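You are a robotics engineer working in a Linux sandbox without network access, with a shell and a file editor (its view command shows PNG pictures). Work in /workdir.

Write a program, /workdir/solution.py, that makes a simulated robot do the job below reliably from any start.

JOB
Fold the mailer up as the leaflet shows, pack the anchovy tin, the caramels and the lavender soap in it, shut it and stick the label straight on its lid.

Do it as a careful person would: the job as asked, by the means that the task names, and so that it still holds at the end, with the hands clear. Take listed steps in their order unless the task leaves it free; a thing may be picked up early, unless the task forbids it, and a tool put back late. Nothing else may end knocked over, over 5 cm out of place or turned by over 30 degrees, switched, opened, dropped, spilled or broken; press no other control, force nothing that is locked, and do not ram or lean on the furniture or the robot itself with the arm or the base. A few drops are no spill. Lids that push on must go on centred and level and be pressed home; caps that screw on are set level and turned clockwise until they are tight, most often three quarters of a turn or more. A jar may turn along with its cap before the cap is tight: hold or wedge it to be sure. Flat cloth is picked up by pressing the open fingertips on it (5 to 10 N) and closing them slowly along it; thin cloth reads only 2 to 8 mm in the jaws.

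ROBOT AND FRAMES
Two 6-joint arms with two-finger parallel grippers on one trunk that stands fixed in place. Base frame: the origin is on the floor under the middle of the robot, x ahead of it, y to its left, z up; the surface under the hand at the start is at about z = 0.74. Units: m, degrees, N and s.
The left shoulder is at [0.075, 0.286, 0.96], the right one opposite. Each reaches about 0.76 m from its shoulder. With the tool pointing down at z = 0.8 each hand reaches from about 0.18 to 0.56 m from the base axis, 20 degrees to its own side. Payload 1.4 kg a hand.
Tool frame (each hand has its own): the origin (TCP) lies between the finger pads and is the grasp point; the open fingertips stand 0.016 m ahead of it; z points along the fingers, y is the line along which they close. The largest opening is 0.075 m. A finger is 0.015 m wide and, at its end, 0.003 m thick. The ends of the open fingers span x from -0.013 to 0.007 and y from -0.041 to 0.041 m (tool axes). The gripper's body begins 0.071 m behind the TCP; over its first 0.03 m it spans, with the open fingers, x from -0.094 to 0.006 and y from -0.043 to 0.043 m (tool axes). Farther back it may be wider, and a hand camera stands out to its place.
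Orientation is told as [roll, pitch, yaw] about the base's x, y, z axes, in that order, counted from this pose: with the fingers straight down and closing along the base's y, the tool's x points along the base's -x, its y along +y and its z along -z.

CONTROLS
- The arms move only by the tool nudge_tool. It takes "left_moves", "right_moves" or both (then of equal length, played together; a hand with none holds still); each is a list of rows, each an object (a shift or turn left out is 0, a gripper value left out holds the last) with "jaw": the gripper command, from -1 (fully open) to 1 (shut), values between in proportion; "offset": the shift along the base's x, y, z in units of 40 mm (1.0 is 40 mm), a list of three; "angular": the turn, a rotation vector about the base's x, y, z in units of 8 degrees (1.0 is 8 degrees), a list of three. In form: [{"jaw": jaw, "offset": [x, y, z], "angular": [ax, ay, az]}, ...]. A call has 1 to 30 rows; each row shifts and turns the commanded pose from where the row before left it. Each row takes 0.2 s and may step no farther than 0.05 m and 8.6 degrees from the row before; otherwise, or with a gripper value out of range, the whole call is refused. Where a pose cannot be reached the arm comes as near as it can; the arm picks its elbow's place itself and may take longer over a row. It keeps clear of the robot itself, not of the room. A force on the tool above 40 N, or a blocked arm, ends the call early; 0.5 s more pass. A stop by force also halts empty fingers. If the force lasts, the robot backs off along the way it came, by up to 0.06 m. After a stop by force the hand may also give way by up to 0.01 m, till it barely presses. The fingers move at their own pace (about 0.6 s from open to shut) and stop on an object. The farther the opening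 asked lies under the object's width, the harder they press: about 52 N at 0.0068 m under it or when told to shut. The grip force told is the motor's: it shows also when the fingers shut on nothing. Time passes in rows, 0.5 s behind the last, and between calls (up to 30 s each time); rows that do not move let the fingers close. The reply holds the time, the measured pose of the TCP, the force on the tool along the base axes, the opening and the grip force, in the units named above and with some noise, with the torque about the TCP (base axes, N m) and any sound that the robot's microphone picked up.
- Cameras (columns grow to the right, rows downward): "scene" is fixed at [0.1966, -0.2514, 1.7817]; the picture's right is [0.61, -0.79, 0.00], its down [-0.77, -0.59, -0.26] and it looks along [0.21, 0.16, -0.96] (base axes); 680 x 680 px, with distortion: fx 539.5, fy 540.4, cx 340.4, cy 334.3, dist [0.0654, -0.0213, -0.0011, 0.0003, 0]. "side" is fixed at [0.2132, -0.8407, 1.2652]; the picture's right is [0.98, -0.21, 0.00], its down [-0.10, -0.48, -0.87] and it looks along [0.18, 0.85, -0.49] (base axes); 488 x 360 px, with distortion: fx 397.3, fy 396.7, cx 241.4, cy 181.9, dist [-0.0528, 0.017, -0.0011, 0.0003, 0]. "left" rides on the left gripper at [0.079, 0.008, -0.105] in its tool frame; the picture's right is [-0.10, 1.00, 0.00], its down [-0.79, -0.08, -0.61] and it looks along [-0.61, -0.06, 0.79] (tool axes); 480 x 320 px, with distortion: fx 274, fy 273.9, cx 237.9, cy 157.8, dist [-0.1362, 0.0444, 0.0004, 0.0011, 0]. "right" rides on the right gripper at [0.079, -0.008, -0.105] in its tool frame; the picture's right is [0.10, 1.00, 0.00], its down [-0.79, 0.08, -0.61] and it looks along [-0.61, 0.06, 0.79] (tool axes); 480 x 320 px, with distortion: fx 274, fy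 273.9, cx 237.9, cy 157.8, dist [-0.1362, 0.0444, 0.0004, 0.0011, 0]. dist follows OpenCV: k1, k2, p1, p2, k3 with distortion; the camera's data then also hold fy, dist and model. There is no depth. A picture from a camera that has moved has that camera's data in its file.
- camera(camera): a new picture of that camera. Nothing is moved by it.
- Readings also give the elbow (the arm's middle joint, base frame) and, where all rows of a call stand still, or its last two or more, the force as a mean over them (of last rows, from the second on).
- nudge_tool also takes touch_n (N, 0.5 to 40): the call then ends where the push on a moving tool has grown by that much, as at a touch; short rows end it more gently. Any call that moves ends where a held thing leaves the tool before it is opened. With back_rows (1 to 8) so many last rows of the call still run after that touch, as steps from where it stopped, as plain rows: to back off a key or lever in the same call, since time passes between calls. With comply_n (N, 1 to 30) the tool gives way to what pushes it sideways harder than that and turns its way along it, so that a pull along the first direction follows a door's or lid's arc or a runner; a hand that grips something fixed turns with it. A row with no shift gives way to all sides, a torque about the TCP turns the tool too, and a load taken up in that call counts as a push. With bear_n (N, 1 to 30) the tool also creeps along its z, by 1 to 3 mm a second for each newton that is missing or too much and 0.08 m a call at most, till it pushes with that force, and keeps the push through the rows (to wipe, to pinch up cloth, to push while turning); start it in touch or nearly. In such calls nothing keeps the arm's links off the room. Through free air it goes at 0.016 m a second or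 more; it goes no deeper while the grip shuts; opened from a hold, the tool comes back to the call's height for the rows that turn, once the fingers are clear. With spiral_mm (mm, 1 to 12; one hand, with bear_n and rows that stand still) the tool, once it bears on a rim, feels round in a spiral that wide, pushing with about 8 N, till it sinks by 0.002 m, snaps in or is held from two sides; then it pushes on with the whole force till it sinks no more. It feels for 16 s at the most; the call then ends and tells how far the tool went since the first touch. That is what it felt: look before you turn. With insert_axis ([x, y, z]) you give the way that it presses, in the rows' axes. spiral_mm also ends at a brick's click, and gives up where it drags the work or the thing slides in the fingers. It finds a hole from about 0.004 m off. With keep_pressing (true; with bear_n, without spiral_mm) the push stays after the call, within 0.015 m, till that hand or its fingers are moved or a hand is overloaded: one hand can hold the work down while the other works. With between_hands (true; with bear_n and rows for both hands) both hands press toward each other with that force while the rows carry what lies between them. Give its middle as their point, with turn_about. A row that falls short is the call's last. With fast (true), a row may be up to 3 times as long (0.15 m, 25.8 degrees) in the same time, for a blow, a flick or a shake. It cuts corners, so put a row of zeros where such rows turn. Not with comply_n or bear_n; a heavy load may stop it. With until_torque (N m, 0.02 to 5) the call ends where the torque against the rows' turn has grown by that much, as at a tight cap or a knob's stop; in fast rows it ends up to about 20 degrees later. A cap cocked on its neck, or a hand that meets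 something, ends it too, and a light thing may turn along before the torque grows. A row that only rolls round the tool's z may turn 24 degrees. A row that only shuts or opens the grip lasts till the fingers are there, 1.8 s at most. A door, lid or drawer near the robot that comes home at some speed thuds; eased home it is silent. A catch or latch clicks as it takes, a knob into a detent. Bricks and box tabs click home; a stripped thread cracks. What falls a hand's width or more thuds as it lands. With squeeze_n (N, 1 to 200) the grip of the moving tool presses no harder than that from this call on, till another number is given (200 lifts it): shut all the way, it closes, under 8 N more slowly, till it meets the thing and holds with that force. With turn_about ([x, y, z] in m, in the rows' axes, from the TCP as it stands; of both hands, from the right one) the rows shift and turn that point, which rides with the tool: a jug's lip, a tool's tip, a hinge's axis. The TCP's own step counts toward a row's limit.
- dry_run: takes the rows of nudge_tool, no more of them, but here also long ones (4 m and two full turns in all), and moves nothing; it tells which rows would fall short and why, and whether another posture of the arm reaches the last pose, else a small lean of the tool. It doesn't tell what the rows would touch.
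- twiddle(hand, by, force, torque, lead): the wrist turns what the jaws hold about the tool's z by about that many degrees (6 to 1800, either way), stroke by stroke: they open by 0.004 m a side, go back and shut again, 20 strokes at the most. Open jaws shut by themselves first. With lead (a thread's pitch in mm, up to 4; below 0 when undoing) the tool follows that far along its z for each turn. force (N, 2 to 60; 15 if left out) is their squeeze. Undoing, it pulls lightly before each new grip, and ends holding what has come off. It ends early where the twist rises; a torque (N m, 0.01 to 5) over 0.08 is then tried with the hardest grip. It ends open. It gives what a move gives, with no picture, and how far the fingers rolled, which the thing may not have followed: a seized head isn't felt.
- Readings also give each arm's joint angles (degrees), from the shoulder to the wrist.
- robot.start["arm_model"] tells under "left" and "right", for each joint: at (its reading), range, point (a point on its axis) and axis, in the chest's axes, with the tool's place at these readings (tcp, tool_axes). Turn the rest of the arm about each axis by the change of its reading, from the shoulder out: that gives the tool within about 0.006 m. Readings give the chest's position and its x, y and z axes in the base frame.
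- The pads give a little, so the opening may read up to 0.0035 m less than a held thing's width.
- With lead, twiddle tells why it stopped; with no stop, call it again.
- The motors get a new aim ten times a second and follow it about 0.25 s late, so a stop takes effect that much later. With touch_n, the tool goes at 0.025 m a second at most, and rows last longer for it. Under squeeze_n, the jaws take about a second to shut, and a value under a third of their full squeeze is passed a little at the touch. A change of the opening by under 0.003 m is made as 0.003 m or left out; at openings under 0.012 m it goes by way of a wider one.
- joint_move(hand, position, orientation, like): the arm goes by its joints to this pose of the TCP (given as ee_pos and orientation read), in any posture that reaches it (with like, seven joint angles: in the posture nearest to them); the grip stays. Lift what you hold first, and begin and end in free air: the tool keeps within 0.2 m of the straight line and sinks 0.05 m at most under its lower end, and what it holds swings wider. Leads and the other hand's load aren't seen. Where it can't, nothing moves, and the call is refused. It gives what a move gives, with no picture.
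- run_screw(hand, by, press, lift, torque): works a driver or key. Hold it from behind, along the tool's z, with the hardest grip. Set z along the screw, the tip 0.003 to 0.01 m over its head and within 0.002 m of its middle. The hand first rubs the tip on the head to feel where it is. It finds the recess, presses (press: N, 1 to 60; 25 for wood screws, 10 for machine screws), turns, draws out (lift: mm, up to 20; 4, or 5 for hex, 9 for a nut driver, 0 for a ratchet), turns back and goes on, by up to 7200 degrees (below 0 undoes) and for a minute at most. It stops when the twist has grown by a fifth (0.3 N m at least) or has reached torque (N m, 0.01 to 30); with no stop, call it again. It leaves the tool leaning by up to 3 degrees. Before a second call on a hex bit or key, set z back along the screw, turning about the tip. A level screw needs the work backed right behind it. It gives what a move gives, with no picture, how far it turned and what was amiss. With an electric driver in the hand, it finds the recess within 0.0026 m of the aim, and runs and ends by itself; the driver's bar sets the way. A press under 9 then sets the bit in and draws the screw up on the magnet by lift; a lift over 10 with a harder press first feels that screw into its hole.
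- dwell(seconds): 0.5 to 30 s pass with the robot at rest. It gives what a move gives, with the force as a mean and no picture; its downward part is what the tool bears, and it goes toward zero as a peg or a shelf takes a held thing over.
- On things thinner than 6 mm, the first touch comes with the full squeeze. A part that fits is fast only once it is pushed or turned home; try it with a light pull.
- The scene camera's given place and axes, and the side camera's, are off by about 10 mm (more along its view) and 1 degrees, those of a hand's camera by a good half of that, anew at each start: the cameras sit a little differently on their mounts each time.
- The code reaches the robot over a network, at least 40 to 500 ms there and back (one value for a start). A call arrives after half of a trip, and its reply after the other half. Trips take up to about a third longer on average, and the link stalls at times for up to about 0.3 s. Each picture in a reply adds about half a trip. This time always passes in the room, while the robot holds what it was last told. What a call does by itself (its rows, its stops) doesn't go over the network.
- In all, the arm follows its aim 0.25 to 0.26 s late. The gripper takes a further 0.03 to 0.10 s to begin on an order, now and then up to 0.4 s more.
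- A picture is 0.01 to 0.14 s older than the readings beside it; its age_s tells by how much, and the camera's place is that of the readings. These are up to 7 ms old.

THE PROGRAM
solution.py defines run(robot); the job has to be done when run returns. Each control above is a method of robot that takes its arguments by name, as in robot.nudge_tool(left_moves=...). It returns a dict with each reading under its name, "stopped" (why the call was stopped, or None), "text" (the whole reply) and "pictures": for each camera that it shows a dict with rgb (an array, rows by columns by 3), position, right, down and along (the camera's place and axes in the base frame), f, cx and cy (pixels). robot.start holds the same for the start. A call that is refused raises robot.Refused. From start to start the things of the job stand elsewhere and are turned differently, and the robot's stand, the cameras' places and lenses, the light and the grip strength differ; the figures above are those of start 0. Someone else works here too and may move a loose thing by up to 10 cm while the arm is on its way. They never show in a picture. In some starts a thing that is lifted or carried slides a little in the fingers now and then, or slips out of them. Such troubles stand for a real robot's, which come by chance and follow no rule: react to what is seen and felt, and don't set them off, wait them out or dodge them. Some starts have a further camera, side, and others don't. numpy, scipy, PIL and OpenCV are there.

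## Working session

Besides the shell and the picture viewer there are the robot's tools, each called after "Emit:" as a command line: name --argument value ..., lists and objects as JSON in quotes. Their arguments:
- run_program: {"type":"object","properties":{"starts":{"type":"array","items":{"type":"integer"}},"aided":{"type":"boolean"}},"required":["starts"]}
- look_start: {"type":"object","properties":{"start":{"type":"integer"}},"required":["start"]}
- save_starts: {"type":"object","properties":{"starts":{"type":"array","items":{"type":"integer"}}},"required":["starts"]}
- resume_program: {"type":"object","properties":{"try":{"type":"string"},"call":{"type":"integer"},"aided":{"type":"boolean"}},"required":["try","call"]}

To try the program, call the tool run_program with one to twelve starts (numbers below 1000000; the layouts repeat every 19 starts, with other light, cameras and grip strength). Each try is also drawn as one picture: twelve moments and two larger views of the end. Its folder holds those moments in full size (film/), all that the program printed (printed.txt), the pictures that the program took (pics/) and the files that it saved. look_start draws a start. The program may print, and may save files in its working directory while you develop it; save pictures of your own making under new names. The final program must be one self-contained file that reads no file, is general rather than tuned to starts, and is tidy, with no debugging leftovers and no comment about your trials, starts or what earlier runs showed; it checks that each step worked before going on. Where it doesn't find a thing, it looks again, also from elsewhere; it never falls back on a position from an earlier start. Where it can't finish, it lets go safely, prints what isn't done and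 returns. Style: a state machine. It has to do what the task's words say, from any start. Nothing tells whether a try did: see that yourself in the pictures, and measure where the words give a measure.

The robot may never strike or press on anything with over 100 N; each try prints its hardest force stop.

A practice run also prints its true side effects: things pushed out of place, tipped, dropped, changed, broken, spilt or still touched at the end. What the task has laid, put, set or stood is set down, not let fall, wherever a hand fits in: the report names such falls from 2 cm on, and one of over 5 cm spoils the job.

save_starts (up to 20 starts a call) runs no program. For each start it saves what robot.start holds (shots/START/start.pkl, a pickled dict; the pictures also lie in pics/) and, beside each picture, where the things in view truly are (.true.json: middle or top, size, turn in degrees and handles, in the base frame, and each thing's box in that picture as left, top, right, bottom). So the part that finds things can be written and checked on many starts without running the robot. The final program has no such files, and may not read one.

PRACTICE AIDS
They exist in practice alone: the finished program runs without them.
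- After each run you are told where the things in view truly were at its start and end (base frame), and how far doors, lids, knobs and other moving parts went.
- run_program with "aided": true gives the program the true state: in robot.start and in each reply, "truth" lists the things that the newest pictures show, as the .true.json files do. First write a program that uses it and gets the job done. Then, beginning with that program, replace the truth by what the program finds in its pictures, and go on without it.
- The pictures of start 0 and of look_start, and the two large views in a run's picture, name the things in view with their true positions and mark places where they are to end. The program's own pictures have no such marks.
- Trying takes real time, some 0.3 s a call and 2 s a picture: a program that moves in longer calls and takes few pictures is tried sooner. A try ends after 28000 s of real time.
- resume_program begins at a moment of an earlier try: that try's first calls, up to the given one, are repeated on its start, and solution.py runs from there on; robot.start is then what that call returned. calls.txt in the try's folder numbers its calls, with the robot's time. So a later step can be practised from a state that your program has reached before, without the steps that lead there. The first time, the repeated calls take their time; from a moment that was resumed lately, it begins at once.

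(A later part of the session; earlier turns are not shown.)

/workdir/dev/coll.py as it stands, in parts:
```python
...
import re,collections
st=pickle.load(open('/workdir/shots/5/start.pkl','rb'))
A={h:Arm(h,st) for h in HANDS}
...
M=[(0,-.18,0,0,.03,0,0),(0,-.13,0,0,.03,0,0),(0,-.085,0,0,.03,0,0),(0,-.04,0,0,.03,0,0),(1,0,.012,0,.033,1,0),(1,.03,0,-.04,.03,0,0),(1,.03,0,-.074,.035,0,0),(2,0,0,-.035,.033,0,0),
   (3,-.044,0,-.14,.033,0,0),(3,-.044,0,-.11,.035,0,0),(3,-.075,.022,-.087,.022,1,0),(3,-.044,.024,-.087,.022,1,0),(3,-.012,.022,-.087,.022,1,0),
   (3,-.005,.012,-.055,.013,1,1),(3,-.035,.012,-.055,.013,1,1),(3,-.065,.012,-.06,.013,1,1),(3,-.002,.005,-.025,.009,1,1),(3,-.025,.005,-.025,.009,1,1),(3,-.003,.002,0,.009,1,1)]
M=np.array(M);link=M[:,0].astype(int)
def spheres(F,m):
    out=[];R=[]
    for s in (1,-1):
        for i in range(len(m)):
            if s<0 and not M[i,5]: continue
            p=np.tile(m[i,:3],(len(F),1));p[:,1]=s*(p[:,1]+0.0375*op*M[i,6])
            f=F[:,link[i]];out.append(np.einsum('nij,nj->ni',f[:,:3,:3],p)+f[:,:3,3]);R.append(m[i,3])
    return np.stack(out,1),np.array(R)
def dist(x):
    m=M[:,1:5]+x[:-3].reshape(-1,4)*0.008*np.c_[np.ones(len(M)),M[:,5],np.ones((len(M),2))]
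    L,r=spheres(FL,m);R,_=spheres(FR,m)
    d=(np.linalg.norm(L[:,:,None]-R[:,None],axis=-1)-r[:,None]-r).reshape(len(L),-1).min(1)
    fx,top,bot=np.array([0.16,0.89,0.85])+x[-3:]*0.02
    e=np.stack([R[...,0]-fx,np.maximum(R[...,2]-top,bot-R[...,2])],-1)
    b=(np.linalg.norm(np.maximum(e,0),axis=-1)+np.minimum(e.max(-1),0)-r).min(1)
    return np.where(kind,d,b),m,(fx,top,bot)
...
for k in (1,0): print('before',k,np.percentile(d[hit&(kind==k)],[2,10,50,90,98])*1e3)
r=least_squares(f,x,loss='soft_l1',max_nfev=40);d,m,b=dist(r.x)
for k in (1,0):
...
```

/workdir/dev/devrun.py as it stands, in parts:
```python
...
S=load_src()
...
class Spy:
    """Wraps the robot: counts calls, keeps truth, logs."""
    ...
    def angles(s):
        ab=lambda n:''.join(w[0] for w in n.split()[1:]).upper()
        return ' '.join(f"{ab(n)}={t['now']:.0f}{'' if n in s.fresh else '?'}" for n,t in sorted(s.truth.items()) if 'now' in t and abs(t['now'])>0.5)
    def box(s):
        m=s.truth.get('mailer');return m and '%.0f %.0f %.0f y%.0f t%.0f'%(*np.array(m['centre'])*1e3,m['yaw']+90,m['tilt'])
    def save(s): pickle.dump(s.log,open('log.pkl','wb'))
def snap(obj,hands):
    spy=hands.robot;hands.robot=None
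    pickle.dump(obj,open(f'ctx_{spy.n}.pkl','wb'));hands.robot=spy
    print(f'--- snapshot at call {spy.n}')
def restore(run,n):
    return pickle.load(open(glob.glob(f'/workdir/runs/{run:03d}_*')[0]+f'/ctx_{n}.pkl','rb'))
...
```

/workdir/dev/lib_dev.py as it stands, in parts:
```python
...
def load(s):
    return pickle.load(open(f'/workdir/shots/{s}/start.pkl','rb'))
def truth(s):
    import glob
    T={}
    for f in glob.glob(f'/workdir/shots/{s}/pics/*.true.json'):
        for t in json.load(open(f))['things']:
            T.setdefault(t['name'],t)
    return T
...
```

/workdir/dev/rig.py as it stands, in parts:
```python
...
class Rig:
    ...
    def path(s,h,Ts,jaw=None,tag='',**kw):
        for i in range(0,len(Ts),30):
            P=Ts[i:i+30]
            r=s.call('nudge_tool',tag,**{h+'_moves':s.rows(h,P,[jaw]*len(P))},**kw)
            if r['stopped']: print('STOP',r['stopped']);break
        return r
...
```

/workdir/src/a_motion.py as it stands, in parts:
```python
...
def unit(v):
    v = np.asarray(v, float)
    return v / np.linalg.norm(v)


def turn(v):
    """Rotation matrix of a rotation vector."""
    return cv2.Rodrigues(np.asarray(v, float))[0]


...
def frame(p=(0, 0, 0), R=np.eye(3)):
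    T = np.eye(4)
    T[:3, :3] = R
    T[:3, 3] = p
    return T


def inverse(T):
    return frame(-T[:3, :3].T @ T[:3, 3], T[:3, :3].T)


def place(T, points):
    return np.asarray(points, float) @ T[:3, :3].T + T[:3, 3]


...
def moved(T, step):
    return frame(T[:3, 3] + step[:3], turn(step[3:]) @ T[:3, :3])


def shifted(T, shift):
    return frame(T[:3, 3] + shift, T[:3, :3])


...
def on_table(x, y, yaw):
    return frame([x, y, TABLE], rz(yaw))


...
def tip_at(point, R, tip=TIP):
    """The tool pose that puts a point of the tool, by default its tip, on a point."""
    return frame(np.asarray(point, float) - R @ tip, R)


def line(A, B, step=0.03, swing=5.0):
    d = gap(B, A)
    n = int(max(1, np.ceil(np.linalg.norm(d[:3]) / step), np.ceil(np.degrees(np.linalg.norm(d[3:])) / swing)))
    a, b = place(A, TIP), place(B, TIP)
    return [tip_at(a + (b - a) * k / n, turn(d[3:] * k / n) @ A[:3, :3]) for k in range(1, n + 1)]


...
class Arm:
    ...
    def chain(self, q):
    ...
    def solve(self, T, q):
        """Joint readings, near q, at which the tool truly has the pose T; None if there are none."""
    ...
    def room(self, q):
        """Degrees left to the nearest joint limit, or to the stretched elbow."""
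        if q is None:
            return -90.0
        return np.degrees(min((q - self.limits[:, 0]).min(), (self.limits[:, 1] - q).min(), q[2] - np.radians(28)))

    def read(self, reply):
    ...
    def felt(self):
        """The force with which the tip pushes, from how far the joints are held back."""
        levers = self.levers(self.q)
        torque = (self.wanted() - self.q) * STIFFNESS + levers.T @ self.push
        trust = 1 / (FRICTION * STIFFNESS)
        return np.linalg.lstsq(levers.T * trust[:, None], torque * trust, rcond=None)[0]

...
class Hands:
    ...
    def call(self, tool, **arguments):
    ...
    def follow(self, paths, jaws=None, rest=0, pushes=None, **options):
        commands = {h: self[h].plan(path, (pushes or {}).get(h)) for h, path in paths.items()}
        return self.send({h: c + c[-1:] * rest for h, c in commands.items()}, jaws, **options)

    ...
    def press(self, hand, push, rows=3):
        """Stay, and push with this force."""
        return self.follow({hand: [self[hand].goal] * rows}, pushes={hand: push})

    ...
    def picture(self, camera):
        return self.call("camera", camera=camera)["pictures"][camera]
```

```bash
cd /workdir/dev; cat > coll2.py <<'E'
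exec(open('coll.py').read().split("x=np.zeros(len(M)")[0])
x=np.zeros(len(M)*4+3);d=dist(x)[0]
idx=np.nonzero(hit&~kind)[0];idx=idx[np.argsort(d[idx])]
for i in idx[::6]:
    T=FR[i,3];print('%5.0f'%(d[i]*1e3),int(op[i]),'tip',place(T,TIP)*1e3,'cam',place(T,[.079,0,-.105])*1e3,'z',T[:3,2]*10,'x',T[:3,0]*10,'j4',FR[i,1,:3,3]*1e3)
print()
idx=np.nonzero(hit&kind)[0];idx=idx[np.argsort(d[idx])]
L,r=spheres(FL,M[:,1:5]);R,_=spheres(FR,M[:,1:5]);ids=[i for s in (1,-1) for i in range(len(M)) if s>0 or M[i,5]]
for i in idx[::7]:
    dd=np.linalg.norm(L[i,:,None]-R[i,None],axis=-1)-r[:,None]-r;a,b=np.unravel_index(dd.argmin(),dd.shape)
    cl,cr=place(FL[i,3],[.079,0,-.105]),place(FR[i,3],[.079,0,-.105])
    print('%5.0f'%(d[i]*1e3),int(op[i]),ids[a],ids[b],'cam-other %.0f %.0f cc %.0f'%(1e3*(np.linalg.norm(R[i]-cl,axis=1)-r).min(),1e3*(np.linalg.norm(L[i]-cr,axis=1)-r).min(),1e3*np.linalg.norm(cl-cr)))
E
python3 coll2.py
```

```text
Counter({('hh', 'none'): 177, ('hh', 'the arm would meet the other arm'): 153, ('body', "the arm would meet the robot's body"): 150, ('body', 'none'): 30, ('hh', "the arm would meet the robot's body"): 10})
  -29 0 tip [275.  -18.6 770.8] cam [ 209.3 -146.6  773.2] z [ 6.   6.3 -4.9] x [ 0.9 -6.7 -7.3] j4 [ 131.6 -159.1  931.6]
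  -22 0 tip [231.5 -23.4 810. ] cam [ 136.3 -106.2  879.2] z [ 5.7  1.2 -8.1] x [-3.3 -8.7 -3.7] j4 [ 135.3  -29.8 1044.2]
  -16 1 tip [ 217.1 -211.9  848.3] cam [ 202.3 -350.4  885. ] z [ 2.5  6.6 -7.1] x [ 2.  -7.5 -6.3] j4 [ 137.8 -298.8 1075.5]
  -13 1 tip [231.5  32.9 815.8] cam [248.9 -32.3 943. ] z [  0.6  -0.7 -10. ] x [ 3.1 -9.5  0.9] j4 [ 208.3   91.7 1067.5]
  -11 1 tip [ 217.1 -339.9  837.4] cam [ 136.2 -412.2  932.1] z [ 3.5  0.6 -9.4] x [-4.9 -8.4 -2.4] j4 [ 150.3 -310.1 1088.1]
   -8 1 tip [188.1 -20.  814.7] cam [108.6  22.1 927.1] z [ 0.9 -0.6 -9.9] x [-8.9  4.5 -1. ] j4 [ 212.4  -29.8 1074.6]
   -6 1 tip [ 209.8 -132.5  849. ] cam [ 119.  -149.6  959.4] z [ 2.5  5.4 -8. ] x [-7.7  6.1  1.7] j4 [ 166.7 -267.6 1054.5]
   -4 1 tip [ 188.1 -144.7  796. ] cam [  90.7 -126.9  900.6] z [ 1.9  0.1 -9.8] x [-9.5  2.4 -1.8] j4 [ 189.2 -164.3 1056.5]
   -2 1 tip [217.1 -96.3 794.1] cam [ 176.5 -210.3  872. ] z [ 0.5  4.2 -9. ] x [-4.4 -8.  -4. ] j4 [ 208.4 -155.3 1046.4]
   -1 1 tip [296.7  -0.8 837.1] cam [ 296.6 -135.6  887.9] z [ 4.7  6.9 -5.4] x [ 7.3 -6.5 -1.9] j4 [ 146.2 -151.5  985.2]
    1 1 tip [173.6  -1.4 759.4] cam [ 93.6 -42.4 871.8] z [ 0.2  2.9 -9.6] x [-10.   -0.8  -0.4] j4 [ 204.8  -66.  1007.6]
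    2 1 tip [ 224.3 -287.2  782.6] cam [ 122.  -325.8  876.2] z [ 3.6 -0.8 -9.3] x [-7.5 -6.2 -2.4] j4 [ 170.4 -253.5 1032.8]
    3 1 tip [ 188.1 -309.3  832.7] cam [ 149.6 -332.   969.5] z [-1.8  4.8 -8.6] x [-7.8  4.6  4.3] j4 [ 284.1 -434.1 1036.4]
    4 1 tip [ 202.6 -316.9  821.2] cam [ 178.1 -334.7  961.9] z [-1.6  5.5 -8.2] x [-5.7  6.3  5.4] j4 [ 286.7 -467.1 1010.8]
    8 0 tip [ 217.1 -301.8  761.7] cam [ 128.1 -285.2  873.6] z [ 2.3  2.7 -9.4] x [-7.8  6.3 -0.2] j4 [ 203.9 -375.5 1006.6]
   11 1 tip [ 202.6 -249.6  788.7] cam [ 143.4 -264.2  919.2] z [-0.   4.9 -8.7] x [-7.6  5.7  3.2] j4 [ 249.8 -368.5 1006.5]
   17 1 tip [ 217.1 -190.8  796.8] cam [ 194.2 -240.9  929.9] z [-0.4  7.8 -6.2] x [-3.5  5.7  7.4] j4 [ 268.3 -368.7  944.2]
   20 0 tip [260.5 -22.1 770.9] cam [ 178.8 -113.6  846.2] z [ 4.4  2.1 -8.7] x [-3.7 -8.4 -3.9] j4 [ 184.3  -49.7 1015.5]
   24 0 tip [ 188.1 -213.6  843.3] cam [ 139.4 -293.6  952.6] z [-1.7  3.6 -9.2] x [-8.8 -4.7 -0.2] j4 [ 265.2 -256.5 1085.4]
   33 0 tip [ 209.8 -224.5  814.8] cam [ 123.6 -301.4  900.7] z [ 0.8  5.6 -8.3] x [-9.8 -1.2 -1.8] j4 [ 236.5 -320.  1047.8]
   41 1 tip [ 238.8 -225.6  821.4] cam [ 136.7 -260.7  916.6] z [ 2.4  1.4 -9.6] x [-9.3 -2.4 -2.7] j4 [ 217.4 -246.3 1079.8]
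   55 0 tip [332.9 -13.5 764.7] cam [193.  -14.  798.5] z [ 6.9 -0.1 -7.2] x [-7.2 -0.2 -6.9] j4 [222.3 -38.6 994.1]
   63 0 tip [ 325.7 -232.9  754.9] cam [ 190.7 -242.   804.1] z [ 6.1 -0.5 -7.9] x [-7.8 -2.  -5.9] j4 [ 211.3 -231.3  986.6]
   77 1 tip [ 319.4 -130.7  776. ] cam [ 195.7 -142.7  848.7] z [ 4.9  4.3 -7.6] x [-8.2  5.2 -2.4] j4 [ 222.8 -247.   982.4]
   86 0 tip [ 296.7 -274.7  802.7] cam [ 185.4 -339.5  867. ] z [ 3.3  7.9 -5.3] x [-9.2  3.9  0.1] j4 [ 294.4 -445.   969.9]
   94 1 tip [ 311.2 -253.3  778.6] cam [ 191.5 -299.8  843.7] z [ 4.   5.1 -7.6] x [-9.2  1.9 -3.5] j4 [ 256.5 -349.2 1003.2]

  -32 0 10 11 cam-other 128 105 cc 193
  -28 1 15 9 cam-other 108 108 cc 253
  -25 1 7 16 cam-other 98 83 cc 130
  -22 0 10 10 cam-other 150 119 cc 280
  -20 1 11 15 cam-other 7 102 cc 164
  -19 0 11 14 cam-other 119 71 cc 250
  -18 1 7 15 cam-other 131 127 cc 275
  -16 1 10 15 cam-other 142 132 cc 301
  -15 0 15 12 cam-other 124 61 cc 173
  -13 1 15 10 cam-other 133 148 cc 308
  -11 1 17 14 cam-other 105 17 cc 154
   -9 1 10 10 cam-other 135 136 cc 303
   -9 1 17 15 cam-other 124 148 cc 292
   -6 0 15 12 cam-other 155 57 cc 183
   -3 0 10 10 cam-other 122 166 cc 284
    1 0 10 10 cam-other 178 164 cc 305
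    4 0 12 15 cam-other 1 142 cc 158
    8 0 12 15 cam-other -2 147 cc 94
   11 1 15 16 cam-other 179 31 cc 121
   13 0 12 10 cam-other -2 181 cc 149
   23 0 12 10 cam-other 11 195 cc 127
   35 0 10 12 cam-other 196 5 cc 159
```

```bash
cd /workdir/dev; python3 - <<'E'
s=open('coll.py').read()
s=s.replace("(3,-.003,.002,0,.009,1,1)]","(3,-.003,.002,0,.009,1,1),(3,.088,0,-.115,.02,0,0),(3,.04,0,-.125,.01,0,0)]").replace("[0.16,0.89,0.85]","[0.16,0.85,0.79]")
s=s.replace("r=least_squares(f,x,loss='soft_l1',max_nfev=40)","r=least_squares(f,x,loss='soft_l1',f_scale=2,max_nfev=60)")
open('coll.py','w').write(s)
E
python3 coll.py
```

```text
Counter({('hh', 'none'): 177, ('hh', 'the arm would meet the other arm'): 153, ('body', "the arm would meet the robot's body"): 150, ('body', 'none'): 30, ('hh', "the arm would meet the robot's body"): 10})
before 1 [-30.7 -25.4 -13.4   9.9  33.5]
before 0 [-11.1  -5.1   3.8  16.   37.4]
after 1 0 79 [-9.8 -5.8  0.9  8.  24.6]
after 1 1 74 [-6.8 -4.   1.3  6.6 14.4]
after 0 0 71 [-11.7  -5.9  -0.1  10.9  27.9]
after 0 1 80 [-9.3 -6.4 -0.6  5.  30.8]
[[   0.  -180.     0.     0.    30.     0.     0. ]
 [   0.  -130.     0.     0.    30.     0.     0. ]
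 [   0.   -85.     0.     0.    30.     0.     0. ]
 [   0.   -40.     0.     0.    30.     0.     0. ]
 [   1.     0.    12.     0.    33.     1.     0. ]
 [   1.    30.     0.   -40.    30.     0.     0. ]
 [   1.    55.2    0.   -74.6   30.5    0.     0. ]
 [   2.     2.6    0.   -28.1    9.1    0.     0. ]
 [   3.   -45.4    0.  -147.3   27.     0.     0. ]
 [   3.   -34.     0.  -120.5    9.6    0.     0. ]
 [   3.   -89.4   33.9  -98.8   10.7    1.     0. ]
 [   3.   -48.5   49.5  -98.1    6.7    1.     0. ]
 [   3.     6.5   30.   -90.2    7.     1.     0. ]
 [   3.     1.6   15.7  -63.1    7.5    1.     1. ]
 [   3.   -40.6   12.   -50.     5.3    1.     1. ]
 [   3.   -83.    21.   -51.9    8.8    1.     1. ]
 [   3.    13.5    6.3  -30.8    0.4    1.     1. ]
 [   3.   -28.6   13.1  -24.3    3.1    1.     1. ]
 [   3.     6.1   -1.7    3.9    6.7    1.     1. ]
 [   3.    89.7    0.  -119.    10.6    0.     0. ]
 [   3.    42.3    0.  -130.3   -0.2    0.     0. ]] [161.2 867.2 795.5]
```

```bash
cd /workdir/dev; cat > coll2.py <<'E'
exec(open('coll.py').read().split("x=np.zeros(len(M)")[0].replace("0.85,0.79","0.86,0.79"))
x=np.zeros(len(M)*4+3);d=dist(x)[0]
idx=np.nonzero(hit&~kind)[0];idx=idx[np.argsort(-d[idx])]
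for i in idx[:14]:
    T=FR[i,3];print('%5.0f'%(d[i]*1e3),int(op[i]),'tip',place(T,TIP)*1e3,'cam',place(T,[.079,0,-.105])*1e3,'z',T[:3,2]*10,'x',T[:3,0]*10)
idx=np.nonzero(hit&kind)[0];idx=idx[np.argsort(-d[idx])]
L,r=spheres(FL,M[:,1:5]);R,_=spheres(FR,M[:,1:5]);ids=[i for s in (1,-1) for i in range(len(M)) if s>0 or M[i,5]]
for i in idx[:16]:
    dd=np.linalg.norm(L[i,:,None]-R[i,None],axis=-1)-r[:,None]-r;a,b=np.unravel_index(dd.argmin(),dd.shape)
    print('%5.0f'%(d[i]*1e3),int(op[i]),ids[a],ids[b],place(inverse(FL[i,3]),R[i,b])*1e3,place(inverse(FR[i,3]),L[i,a])*1e3)
E
python3 coll2.py
```

```text
Counter({('hh', 'none'): 177, ('hh', 'the arm would meet the other arm'): 153, ('body', "the arm would meet the robot's body"): 150, ('body', 'none'): 30, ('hh', "the arm would meet the robot's body"): 10})
   49 1 tip [ 260.5 -327.7  848.6] cam [ 154.2 -285.2  935.9] z [ 4.2  0.6 -9.1] x [-7.2  6.3 -2.9]
   44 1 tip [ 238.8 -225.6  821.4] cam [ 136.7 -260.7  916.6] z [ 2.4  1.4 -9.6] x [-9.3 -2.4 -2.7]
   40 0 tip [ 217.1 -284.2  828.5] cam [ 125.7 -248.6  933.9] z [ 2.2  0.5 -9.7] x [-8.3  5.3 -1.6]
   32 0 tip [ 195.3 -286.4  787.4] cam [ 132.6 -309.6  914.9] z [-1.1  0.7 -9.9] x [-9.8 -1.9  1. ]
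   30 1 tip [ 253.3 -283.8  842.1] cam [ 137.3 -318.3  920.2] z [ 4.5  6.8 -5.7] x [-7.8  6.1  1.1]
   28 0 tip [ 195.3 -292.7  828.6] cam [ 125.1 -320.9  951. ] z [  0.   -0.5 -10. ] x [-8.9 -4.5  0.2]
   27 0 tip [ 209.8 -224.5  814.8] cam [ 123.6 -301.4  900.7] z [ 0.8  5.6 -8.3] x [-9.8 -1.2 -1.8]
   25 0 tip [ 188.1 -252.6  809.5] cam [ 146.7 -284.7  943.6] z [-2.1  4.8 -8.5] x [-8.6  3.3  4. ]
   24 0 tip [ 188.1 -213.6  843.3] cam [ 139.4 -293.6  952.6] z [-1.7  3.6 -9.2] x [-8.8 -4.7 -0.2]
   19 1 tip [ 195.3 -222.8  830.6] cam [ 124.4 -237.   955. ] z [-0.3  2.8 -9.6] x [-9.6  2.5  1.1]
   19 0 tip [ 180.9 -290.9  838.8] cam [ 139.1 -304.3  975.9] z [-2.6  2.4 -9.4] x [-9.3  2.   3. ]
   18 0 tip [ 202.6 -246.9  786.6] cam [ 117.5 -281.5  897.4] z [ 0.9  4.7 -8.8] x [-9.5  2.9  0.6]
   18 1 tip [289.5  41.  785.2] cam [288.5 -74.4 871.2] z [ 3.4  4.2 -8.4] x [ 5.1 -8.3 -2.1]
   18 1 tip [289.5 -21.3 795.9] cam [ 328.  -114.2  898.9] z [ 2.1  4.1 -8.9] x [ 8.3 -5.6 -0.6]
   42 0 10 10 [ -79.6  102.  -118. ] [-142.1   -3.   -36.9]
   38 0 10 15 [ -91.6   85.9 -118.8] [-75.4  57.9  -3.9]
   36 1 10 19 [-136.7   43.  -129.3] [139.4  11.9 -58. ]
   34 0 10 12 [-149.   -45.5  -90.3] [ 49.9  68.  -77.4]
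   29 0 10 15 [ -93.6   81.1 -102.3] [-77.1  43.5  -5.8]
   29 1 18 15 [-29.8 -71.   29.1] [-81.4 -96.6 -51.6]
   19 0 15 10 [-97.1  -7.4 -17.3] [-112.7  -58.3  -98.8]
   18 0 12 10 [ -17.1  -82.2 -101.9] [-115.4  -35.5  -41.7]
   16 0 12 10 [  6.9 -74.7 -65. ] [-81.7  81.5 -92.4]
   16 0 10 11 [-126.7  -51.5  -78.2] [-61.7  79.8 -73.4]
   14 1 10 9 [-137.7   19.2  -52.7] [ -37.1   69.2 -126.7]
   13 0 12 15 [  21.1  -49.5 -108.9] [-101.7    3.1  -29.9]
   11 1 10 15 [-113.   -19.8 -113.1] [-93.  -39.3 -24.8]
   10 1 8 19 [ -14.   -53.4 -155.6] [  81.6   62.9 -114.4]
   10 1 10 6 [-133.2   43.2 -113. ] [-106.8  -47.9 -125.9]
   10 0 10 10 [-123.8   41.9  -74.6] [ -78.2   73.3 -103.9]
```

```bash
cd /workdir; cat > src/b_mailer.py <<'E'


# ---------------------------------------------------------------- the mailer
# Its own frame: origin under the middle of the floor panel, x toward the lid, y to the left, z up.

CARD = 0.0028
UP = np.array([0.0, 0.0, 1.0])


def mirrored(half):
    return half + [(x, -y) for x, y in half[::-1]]


def cut_blank():
    """Each panel as (parent, point on its crease, direction away from the crease, outline on the flat blank)."""
    notch = [(-120.8 + 11 * np.cos(a), 11 * np.sin(a)) for a in np.radians([22, 56, 90])]
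    tuck = [(236.8, 81.5), (274, 81.5), (286, 77), (292.8, 62)]
    ear = [(61, 95), (61, 148), (103.5, 148), (117.8, 122.5), (119, 95)]
    wing = [(124, 87.5), (128, 100), (136.8, 112), (173.5, 140), (210.5, 140), (229.5, 87.5)]
    panels = {
        "floor": (None, (0, 0), (1, 0), mirrored([(-59, 98.3), (59, 98.3)])),
        "front": ("floor", (-59, 0), (-1, 0), mirrored(notch + [(-120.8, 95), (-59, 95)])),
        "back": ("floor", (59, 0), (1, 0), mirrored([(59, 95), (122.2, 95)])),
        "lid": ("back", (122.2, 0), (1, 0), mirrored([(122.2, 87.5), (236.8, 87.5)])),
        "tuck": ("lid", (236.8, 0), (1, 0), mirrored(tuck)),
    }
    for hand, s in SIDE.items():
        sided = {
            "front ear": ("front", 95, [(-x, y) for x, y in ear]),
            "back ear": ("back", 95, ear),
            "wing": ("lid", 87.5, wing),
            "outer": ("floor", 98.3, [(-59.8, 98.3), (-59.8, 161.3), (59.8, 161.3), (59.8, 98.3)]),
            "top": (hand + " outer", 161.3, [(-56, 161.3), (-56, 168.2), (56, 168.2), (56, 161.3)]),
            "inner": (hand + " top", 168.2, [(-56, 168.2), (-53, 227), (53, 227), (56, 168.2)]),
        }
        for name, (parent, crease, outline) in sided.items():
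            panels[f"{hand} {name}"] = (parent, (0, s * crease), (0, s), [(x, s * y) for x, y in outline])
    return {name: (parent, np.r_[np.array(point) / 1000, CARD / 2], np.r_[out, 0.0], np.array(outline) / 1000)
            for name, (parent, point, out, outline) in panels.items()}


PANELS = cut_blank()


def folded(angles):
    """For each panel, the pose that takes points of the flat blank to their folded place."""
    poses = {None: np.eye(4)}
    for name, (parent, point, out, _) in PANELS.items():
        R = turn(np.array([out[1], -out[0], 0]) * np.radians(angles.get(name, 0.0)))
        poses[name] = poses[parent] @ frame(point - R @ point, R)
    return poses
E
cat > dev/check.py <<'E'
"""Offline clearance checks."""
from devrun import *
from sol import *
_st=pickle.load(open('/workdir/shots/5/start.pkl','rb'))
ARM={h:Arm(h,_st) for h in HANDS}
SEED={'right':np.radians([30,35,85,45,90,20]),'left':np.radians([-30,35,85,45,90,-20])}
def frames(arm,q):
    T,p,a=arm.chain(q)
    d=p[3]-p[2];d=d-a[3]*(d@a[3]);d=turn(a[3]*np.arctan2(0.06,0.245))@unit(d)
    return np.array([frame(p[3],np.c_[d,a[3],np.cross(d,a[3])]),frame(p[3],np.c_[-a[4],a[3],np.cross(-a[4],a[3])]),frame(p[5],np.c_[-a[4],np.cross(a[5],-a[4]),a[5]]),T])
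def _model():
    M=[('fore',0,x,0,0,.03,0,0) for x in (-.18,-.13,-.085,-.04)]
    M+=[('j4',1,0,.012,0,.033,1,0),('l4',1,.03,0,-.04,.03,0,0),('j5',1,.04,0,-.074,.033,0,0),('l5',2,0,0,-.03,.03,0,0),('wrist',3,-.044,0,-.14,.031,0,0),('wrist',3,-.044,0,-.11,.031,0,0)]
    M+=[('body',3,x,y,-.086,.015,1,0) for x in (-.08,-.056,-.032,-.009) for y in (.01,.029)]+[('rail',3,-.085,.035,-.105,.016,1,0),('rail',3,-.044,.04,-.1,.014,1,0)]
    M+=[('cam',3,.088,0,-.115,.025,0,0),('stalk',3,.04,0,-.125,.012,0,0)]
    for z,t in ((-.06,.024),(-.045,.017),(-.03,.011),(-.018,.008),(-.008,.006),(0.002,.0045),(.010,.0035)):
        r=max(t/2,.003);back=np.interp(z,[-.058,-.03,.016],[-.094,-.047,-.005])+r*1.3
        for x in np.linspace(.007-r,min(back,.007-r),int((.007-back)/max(1.5*r,.008))+2): M.append(('finger' if z<-.01 else 'tip',3,x,t-r,z,r,1,1))
    M+=[(m[0],m[1],m[2],-m[3],m[4],m[5],m[6],-m[7]) for m in M if m[6]]
    return np.array([m[0] for m in M]),np.array([m[1:] for m in M])
NAME,MOD=_model();RAD=MOD[:,4];LINK=MOD[:,0].astype(int)
def spheres(h,q,opening):
    F=frames(ARM[h],q)[LINK];p=MOD[:,1:4].copy();p[:,1]+=MOD[:,6]*opening/2
    return np.einsum('nij,nj->ni',F[:,:3,:3],p)+F[:,:3,3]
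def body(S):
    e=np.stack([S[:,0]-0.16,np.maximum(S[:,2]-0.865,0.79-S[:,2])],-1)
    d=np.linalg.norm(np.maximum(e,0),axis=-1)+np.minimum(e.max(-1),0)
    sh=np.linalg.norm(np.c_[S[:,0]-0.065,abs(S[:,1])-0.3,np.maximum(S[:,2]-0.96,0)],axis=1)-0.055
    return np.minimum(d,sh)-RAD
def poly_dist(P,poly):
    a=poly;b=np.roll(poly,-1,0);d=b-a;v=P[:,None,:2]-a
    t=np.clip((v*d).sum(-1)/(d*d).sum(-1),0,1);e=np.linalg.norm(v-t[...,None]*d,axis=-1).min(1)
    c=((a[:,1]>P[:,1,None])!=(b[:,1]>P[:,1,None]))&(v[...,0]<d[:,0]*v[...,1]/np.where(d[:,1]==0,1e-9,d[:,1]))
    return np.hypot(np.where(c.sum(1)%2,0,e),P[:,2]-CARD/2)-CARD/2
def panel_gaps(S,B,angles):
    T=folded(angles);return {n:poly_dist(place(inverse(B@T[n]),S),PANELS[n][3])-RAD for n in PANELS}
def clear(B,angles,poses,openings=None,touch=None,seeds=None):
    """poses: hand -> pose in the box frame. Returns dict of margins (mm / deg) with names."""
    out={};S={}
    for h,P in poses.items():
        q=ARM[h].solve(B@P,(seeds or SEED)[h]);room=ARM[h].room(q)
        out[h[0]+' room']=(room,'' if q is None else 'j%d'%np.minimum(q-ARM[h].limits[:,0],ARM[h].limits[:,1]-q).argmin())
        if q is None: continue
        if seeds: seeds[h]=q
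        S[h]=spheres(h,q,(openings or {}).get(h,0));b=body(S[h]);out[h[0]+' robot']=(b.min()*1e3,NAME[b.argmin()])
        t=np.where(NAME=='tip',1,S[h][:,2]-TABLE-RAD);out[h[0]+' table']=(t.min()*1e3,NAME[t.argmin()])
        best=(999,'')
        for n,d in panel_gaps(S[h],B,angles).items():
            if n in (touch or {}).get(h,()): d=np.where((NAME=='tip')|(NAME=='finger'),1,d)
            elif abs(folded(angles)[n][2,2]-1)<1e-6 and abs(folded(angles)[n][2,3])<1e-6: continue
            best=min(best,(d.min()*1e3,f'{NAME[d.argmin()]}/{n}'))
        out[h[0]+' card']=best
    if len(S)==2:
        d=np.linalg.norm(S['left'][:,None]-S['right'][None],axis=-1)-RAD[:,None]-RAD;a,b=np.unravel_index(d.argmin(),d.shape)
        out['hands']=(d.min()*1e3,f'{NAME[a]}/{NAME[b]}')
    return out
def report(title,frames_):
    """frames_: list of clear() results; prints the worst of each."""
    worst={}
    for k,f in enumerate(frames_):
        for n,(v,w) in f.items():
            if n not in worst or v<worst[n][0]: worst[n]=(v,w,k)
    print(title,'|',' | '.join(f'{n} {v:.0f} {w}@{k}' for n,(v,w,k) in worst.items() if v<40))
E
cd dev; cat > t1.py <<'E'
from check import *
import time
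for x0 in (0.33,0.37):
    B=on_table(x0,0,0);print('x0',x0)
    for hold,HR in (((0.03,0.06,0),aim(-10,0,-25)),((0.03,0.04,0),aim(0,0,-30)),((0.04,0.04,0),aim(20,0,-30))):
        H=tip_at(hold,HR);fr=[]
        for a in (0,15,30):
            fr.append(clear(B,{'front':a},{'left':H,'right':tip_at([-0.059-.062*np.cos(np.radians(a)),-0.06,.062*np.sin(np.radians(a))],aim(90,3,0),np.array([0.001,0.0375,0.016]))},{'right':.075},{'right':['front']}))
        report('lift',fr)
        for R in (aim(90,27,0),aim(90,22,15),aim(70,22,15)):
            fr=[clear(B,{'front':a},{'left':H,'right':tip_at(place(folded({'front':a})['front'],[-0.108,-0.06,-0.003]),R)},{},{'right':['front']}) for a in range(10,151,20)]
            report('  push',fr)
print(aim(90,3,0)@[0,1,0])
E
time python3 t1.py
```

```text
x0 0.33
lift | l table 25 finger@0 | r robot 21 finger@0 | r table 30 finger@0 | r card 28 tip/right front ear@1
  push | l table 25 finger@0 | l card 26 cam/left front ear@4 | r robot -40 rail@0 | r table 30 finger@0 | r card 28 tip/right front ear@0
  push | l table 25 finger@0 | l card 26 cam/left front ear@4 | r room 29 j2@0 | r robot -33 rail@0 | r table 30 finger@0 | r card 24 tip/right front ear@2
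  push | l table 25 finger@0 | l card 26 cam/left front ear@4 | r room 29 j2@0 | r robot -35 cam@0 | r table 30 finger@0 | r card 23 tip/right front ear@2
lift | l table 23 finger@0 | r robot 21 finger@0 | r table 30 finger@0 | r card 28 tip/right front ear@1 | hands 39 cam/rail@0
  push | l table 23 finger@0 | l card 25 cam/front@4 | r robot -40 rail@0 | r table 30 finger@0 | r card 28 tip/right front ear@0
  push | l table 23 finger@0 | l card 25 cam/front@4 | r room 29 j2@0 | r robot -33 rail@0 | r table 30 finger@0 | r card 24 tip/right front ear@2
  push | l table 23 finger@0 | l card 25 cam/front@4 | r room 29 j2@0 | r robot -35 cam@0 | r table 30 finger@0 | r card 23 tip/right front ear@2
lift | l table 18 finger@0 | r robot 21 finger@0 | r table 30 finger@0 | r card 28 tip/right front ear@1 | hands 14 cam/rail@0
  push | l table 18 finger@0 | l card 37 finger/front@7 | r robot -40 rail@0 | r table 30 finger@0 | r card 28 tip/right front ear@0 | hands 18 cam/rail@7
  push | l table 18 finger@0 | l card 37 finger/front@7 | r room 29 j2@0 | r robot -33 rail@0 | r table 30 finger@0 | r card 24 tip/right front ear@2
  push | l table 18 finger@0 | l card 37 finger/front@7 | r room 29 j2@0 | r robot -35 cam@0 | r table 30 finger@0 | r card 23 tip/right front ear@2
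x0 0.37
lift | l table 25 finger@0 | r table 30 finger@0 | r card 28 tip/right front ear@1
  push | l table 25 finger@0 | l card 26 cam/left front ear@4 | r robot -0 rail@0 | r table 30 finger@0 | r card 28 tip/right front ear@0
  push | l table 25 finger@0 | l card 26 cam/left front ear@4 | r room 32 j2@0 | r robot 4 rail@0 | r table 30 finger@0 | r card 24 tip/right front ear@2
  push | l table 25 finger@0 | l card 26 cam/left front ear@4 | r room 34 j2@0 | r robot 5 cam@0 | r table 30 finger@0 | r card 23 tip/right front ear@2
lift | l table 23 finger@0 | r table 30 finger@0 | r card 28 tip/right front ear@1 | hands 39 cam/rail@0
  push | l table 23 finger@0 | l card 25 cam/front@4 | r robot -0 rail@0 | r table 30 finger@0 | r card 28 tip/right front ear@0
  push | l table 23 finger@0 | l card 25 cam/front@4 | r room 32 j2@0 | r robot 4 rail@0 | r table 30 finger@0 | r card 24 tip/right front ear@2
  push | l table 23 finger@0 | l card 25 cam/front@4 | r room 34 j2@0 | r robot 5 cam@0 | r table 30 finger@0 | r card 23 tip/right front ear@2
lift | l table 18 finger@0 | r table 30 finger@0 | r card 28 tip/right front ear@1 | hands 14 cam/rail@0
  push | l table 18 finger@0 | l card 37 finger/front@7 | r robot -0 rail@0 | r table 30 finger@0 | r card 28 tip/right front ear@0 | hands 18 cam/rail@7
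  push | l table 18 finger@0 | l card 37 finger/front@7 | r room 32 j2@0 | r robot 4 rail@0 | r table 30 finger@0 | r card 24 tip/right front ear@2
  push | l table 18 finger@0 | l card 37 finger/front@7 | r room 34 j2@0 | r robot 5 cam@0 | r table 30 finger@0 | r card 23 tip/right front ear@2
[-1.   0.  -0.1]
real	0m4.862s
user	0m4.248s
sys	0m0.209s
```

```bash
cd /workdir; cat > src/d_fold.py <<'E'


# ---------------------------------------------------------------- folding

def pad(R, facing, opening=0.075):
    """The inner corner of that fingertip whose pad faces the given way."""
    return TIP - np.array([0, opening / 2, 0]) * np.sign(R[:, 1] @ facing)


def on_panel(panel, angles, x, y, off=0.0):
    """Where a point of a panel's outer face lies, or a point this far off it."""
    return place(folded(angles)[panel], [x, y, -off])


class Folder:
    """The moves that fold the mailer; all places are in the mailer's frame."""

    def __init__(self, hands):
        self.hands = hands
        self.box = np.eye(4)
        self.angles = {}

    def at(self, point, R, tip=TIP):
        return self.box @ tip_at(point, R, tip)

    def way(self, vector):
        return self.box[:3, :3] @ np.asarray(vector, float)

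    def rise(self, hand, height):
        goal = self.hands[hand].goal
        self.hands.go(hand, shifted(goal, UP * max(0.0, TABLE + height - place(goal, TIP)[2])))

    def hold(self, hand, x, y, R, force=20.0, height=0.08):
        """Press the mailer down with the shut fingers."""
        self.hands.go(hand, self.at([x, y, height], R), self.at([x, y, 0.015], R), jaw=SHUT, rest=1, free=True)
        self.hands.go(hand, self.at([x, y, CARD], R), step=0.005, push=-3 * UP)
        self.hands.press(hand, -force * UP)

    def let_go(self, hand, height=0.08):
        arm = self.hands[hand]
        self.hands.press(hand, -2 * UP)
        here = arm.pose
        self.hands.go(hand, shifted(here, 0.012 * UP), step=0.006)
        self.rise(hand, height)

    def reach_edge(self, hand, edge, inward, R, tip, force):
        """Set a fingertip on the table beside an edge, and slide it against the edge."""
        go = self.hands.go
        go(hand, self.at(edge - 0.011 * inward + 0.03 * UP, R, tip), jaw=OPEN, rest=1, free=True)
        go(hand, self.at(edge - 0.009 * inward + 0.008 * UP, R, tip), step=0.006, rest=1, free=True)
        go(hand, self.at(edge - 0.008 * inward, R, tip), step=0.003, push=-3 * UP)
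        go(hand, self.at(edge, R, tip), step=0.002, push=self.way(force * inward - 3 * UP))

    def pry(self, hand, panel, edge, inward, bent, R, force, wait=3.0):
        """Lift a flat panel by the grip of a pad on its cut edge, and hold it till the creases have set a little."""
        inward = np.r_[inward, 0.0]
        tip = pad(R, inward)
        self.reach_edge(hand, np.r_[edge, 0.0], inward, R, tip, force)
        poses = [folded({n: a * k for n, a in bent.items()})[panel] for k in np.linspace(0, 1, 13)[1:] ** 1.4]
        self.hands.follow({hand: [self.at(place(T, np.r_[edge, 0.0]), R, tip) for T in poses]},
                          pushes={hand: [self.way(force * T[:3, :3] @ inward) for T in poses]})
        self.trace("pried", hand, tip)
        self.hands.call("dwell", seconds=wait)
        self.trace("held", hand, tip)
        self.hands.go(hand, shifted(self.hands[hand].goal, self.way(-0.018 * inward)), step=0.006)

    def trace(self, text, hand=None, tip=TIP):
        pass
E
cat > dev/aid.py <<'E'
from devrun import *
from sol import *
NAMES={'mailer front wall':'front','mailer back wall':'back','mailer lid':'lid','mailer tuck flap':'tuck'}
for h in HANDS:
    NAMES.update({f'mailer {h} front ear':f'{h} front ear',f'mailer {h} back ear':f'{h} back ear',f'mailer {h} lid wing':f'{h} wing',f'mailer {h} outer wall':f'{h} outer',f'mailer {h} wall top':f'{h} top',f'mailer {h} inner wall':f'{h} inner'})
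def _trace(self,text,hand=None,tip=TIP):
    spy=self.hands.robot;s=''
    if hand:
        a=self.hands[hand];I=inverse(self.box)
        s=f"{hand[0]} {place(I@a.pose,tip)*1e3} miss {(place(I@a.goal,tip)-place(I@a.pose,tip))*1e3} felt {I[:3,:3]@a.felt()}"
    print(f"[{spy.n}] {text} {s} | {spy.angles()} | {spy.box()}")
Folder.trace=_trace
def see(f,cams=('scene','side')):
    spy=f.hands.robot
    for c in cams: f.hands.picture(c)
    m=spy.truth['mailer'];f.box=on_table(*m['centre'][:2],m['yaw']+90)
    f.angles={NAMES[n]:t['now'] for n,t in spy.truth.items() if n in NAMES};f.trace('see')
def resume(robot,run,n):
    o=restore(run,n);spy=Spy(robot,n)
    f,tr=o if isinstance(o,tuple) else (Folder(o),{})
    f.hands.robot=spy;spy.truth={**tr,**spy.truth}
    return f,f.hands,spy
def keep(f): snap((f,f.hands.robot.truth),f.hands)
E
cat > solution.py <<'E'
import sys; sys.path.insert(0,'/workdir/dev')
from aid import *
def run(robot):
    f,hs,spy=resume(robot,8,10)
    for h in HANDS: hs[h].push=np.zeros(3)
    try:
        see(f)
        for h in HANDS: f.rise(h,0.05)
        R={h:aim(0,0,-25*SIDE[h]) for h in HANDS}
        c=f.box[:3,3];B0=f.box;B1=on_table(0.37,0,0)
        pts={h:place(inverse(B0),c+[0,0.075*SIDE[h],CARD]) for h in HANDS}
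        hs.follow({h:line(hs[h].goal,tip_at(place(B0,pts[h])+0.02*UP,R[h])) for h in HANDS},{h:SHUT for h in HANDS},rest=2,free=True)
        hs.follow({h:line(hs[h].goal,tip_at(place(B0,pts[h]),R[h]),0.005) for h in HANDS},pushes={h:-4*UP for h in HANDS},rest=1)
        for h in HANDS: f.trace('down',h)
        Bs=[moved(B0,gap(B1,B0)*k) for k in np.linspace(0,1,12)[1:]]
        paths={h:[tip_at(place(B,pts[h]),R[h]) for B in Bs] for h in HANDS}
        hs.follow(paths,pushes={h:[-4*UP+2*unit(paths[h][-1][:3,3]-paths[h][0][:3,3])]*11 for h in HANDS},rest=1)
        f.trace('dragged')
        hs.follow({h:line(hs[h].goal,shifted(hs[h].pose,0.03*UP),0.008) for h in HANDS})
        see(f)
        f.hold('left',0.03,0.06,aim(-10,0,-25),22)
        hs.go('right',f.at([-0.1,-0.08,0.07],aim(90,3,0)))
        keep(f)
        f.pry('right','front',[-0.1208,-0.05],[1,0],{'front':30},aim(90,3,0),8)
        see(f)
        keep(f)
    finally: spy.save()
E
```

```text
(no output)
```

Emit:
resume_program --try "runs/008_start5" --call 10 --aided true

```text
start 5: the program ran to its end; ended at 60 s after 23 calls; force stops 0; side effects: gp box is still touched; picture: runs/017_start5/film.png
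truly, at the start (base frame, m): mailer middle [0.387, -0.059, 0.741], turned -102.0 degrees; anchovy tin middle [0.393, 0.273, 0.749], turned -74.0 degrees; mailer inside top [0.391, -0.06, 0.743], turned -102.0 degrees; caramels middle [0.613, 0.199, 0.749], turned 107.0 degrees; lavender soap middle [0.326, -0.37, 0.749], turned 77.0 degrees; label middle [0.448, -0.416, 0.815], turned -95.0 degrees; mailer left front ear middle [0.326, 0.078, 0.741], turned to -0.0 degrees (shut 90.0, open 0.0); mailer front wall middle [0.299, -0.04, 0.741], turned to 0.0 degrees (shut 90.0, open 0.0); mailer left outer wall middle [0.415, 0.068, 0.741], turned to -0.0 degrees (shut 90.0, open 0.0); mailer right front ear middle [0.274, -0.159, 0.741], turned to -0.0 degrees (shut 90.0, open 0.0); mailer left wall top middle [0.422, 0.102, 0.741], turned to 0.0 degrees (shut 90.0, open 0.0); mailer right outer wall middle [0.359, -0.186, 0.741], turned to -0.0 degrees (shut 90.0, open 0.0); mailer right wall top middle [0.352, -0.22, 0.741], turned to 0.0 degrees (shut 90.0, open 0.0); mailer left inner wall middle [0.429, 0.135, 0.741], turned to 0.0 degrees (shut 90.0, open 0.0); mailer right inner wall middle [0.345, -0.254, 0.741], turned to 0.0 degrees (shut 90.0, open 0.0); mailer right back ear middle [0.448, -0.197, 0.741], turned to 0.0 degrees (shut 90.0, open 0.0)
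truly, at the end (base frame, m): mailer middle [0.381, -0.012, 0.741], turned -95.0 degrees; anchovy tin middle [0.393, 0.273, 0.749], turned -74.0 degrees; mailer inside top [0.385, -0.013, 0.743], turned -95.0 degrees; caramels middle [0.613, 0.199, 0.749], turned 107.0 degrees; lavender soap middle [0.326, -0.37, 0.749], turned 77.0 degrees; label middle [0.448, -0.416, 0.815], turned -95.0 degrees; mailer front wall middle [0.291, -0.004, 0.742], turned to 0.0 degrees (shut 90.0, open 0.0); mailer left outer wall middle [0.392, 0.117, 0.742], turned to 0.0 degrees (shut 90.0, open 0.0); mailer left back ear middle [0.48, 0.101, 0.742], turned to 0.0 degrees (shut 90.0, open 0.0); mailer right front ear middle [0.282, -0.125, 0.742], turned to 0.0 degrees (shut 90.0, open 0.0); mailer back wall middle [0.471, -0.02, 0.742], turned to 0.0 degrees (shut 90.0, open 0.0); mailer left wall top middle [0.395, 0.152, 0.742], turned to -0.0 degrees (shut 90.0, open 0.0); mailer left front ear middle [0.303, 0.116, 0.742], turned to 0.0 degrees (shut 90.0, open 0.0); mailer left inner wall middle [0.398, 0.186, 0.742], turned to -0.0 degrees (shut 90.0, open 0.0); mailer right outer wall middle [0.37, -0.142, 0.742], turned to 0.0 degrees (shut 90.0, open 0.0); mailer left lid wing middle [0.57, 0.082, 0.742], turned to 0.0 degrees (shut 90.0, open 0.0)
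truly, parts that move: mailer left front ear turns from 90 (shut) to 0 (open) degrees: -0 at the start, -0 to -0 on the way, 0 at the end; mailer front wall turns from 90 (shut) to 0 (open) degrees: 0 at the start, 0 to 0 on the way, 0 at the end; mailer left outer wall turns from 90 (shut) to 0 (open) degrees: -0 at the start, -0 to -0 on the way, 0 at the end; mailer right front ear turns from 90 (shut) to 0 (open) degrees: -0 at the start, -0 to -0 on the way, 0 at the end; mailer left wall top turns from 90 (shut) to 0 (open) degrees: 0 at the start, 0 to 0 on the way, -0 at the end; mailer right outer wall turns from 90 (shut) to 0 (open) degrees: -0 at the start, -0 to -0 on the way, 0 at the end; mailer right wall top turns from 90 (shut) to 0 (open) degrees: 0 at the start, 0 to 0 on the way, 0 at the end; mailer left inner wall turns from 90 (shut) to 0 (open) degrees: 0 at the start, 0 to 0 on the way, -0 at the end
[12] see  |  | 387 -59 741 y-12 t0
[16] down l [-22.2  78.1   2.5] miss [ 6.6 -4.8  0.3] felt [ 1.  -0.9 -3.3] |  | 387 -59 741 y-12 t0
[16] down r [ 13.2 -76.3   3.7] miss [ 2.4  3.  -0.9] felt [-0.3  1.2 -6.5] |  | 387 -59 741 y-12 t0
[17] dragged  |  | 377 -11 741 y-7 t0
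[20] see  |  | 377 -10 741 y-7 t0
--- snapshot at call 24
[29] pried r [-75.8 -38.7  28.4] miss [-37.4 -11.3   2.7] felt [ 0.1 -0.2 -2.2] |  | 381 -12 741 y-5 t0
[30] held r [-75.3 -38.4  29. ] miss [-37.9 -11.6   2.1] felt [ 0.1 -0.2 -2.3] |  | 381 -12 741 y-5 t0
[33] see  |  | 381 -12 741 y-5 t0
--- snapshot at call 33
```

```bash
cd /workdir; cat > solution.py <<'E'
import sys; sys.path.insert(0,'/workdir/dev')
from aid import *
def run(robot):
    f,hs,spy=resume(robot,17,24)
    try:
        hs.go('right',f.at([-0.11,-0.12,0.08],aim(90,3,0)))
        f.let_go('left')
        see(f)
        f.hold('left',0.05,-0.015,aim(-80,0,-5),28)
        f.trace('hold','left')
        keep(f)
        for N,tilt in ((7,3),(10,0),(5,6)):
            R=aim(90,tilt,0);inward=np.array([1.,0,0]);tip=pad(R,inward);edge=np.array([-0.1208,-0.03,0])
            f.reach_edge('right',edge,inward,R,tip,N);f.trace('in','right',tip)
            hs.picture('right')
            last=0
            for A in (3,6,10,15,22,30):
                P=[folded({'front':a})['front'] for a in np.linspace(last,A,4)[1:]];last=A
                hs.follow({'right':[f.at(place(T,edge),R,tip) for T in P]},pushes={'right':[f.way(N*T[:3,:3]@inward) for T in P]});f.trace(f'a {A}','right',tip)
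            hs.go('right',shifted(hs['right'].goal,f.way(-0.02*inward)),step=0.006)
            see(f)
            if f.angles['front']>6: break
        keep(f)
    finally: spy.save()
E
```

```text
(no output)
```

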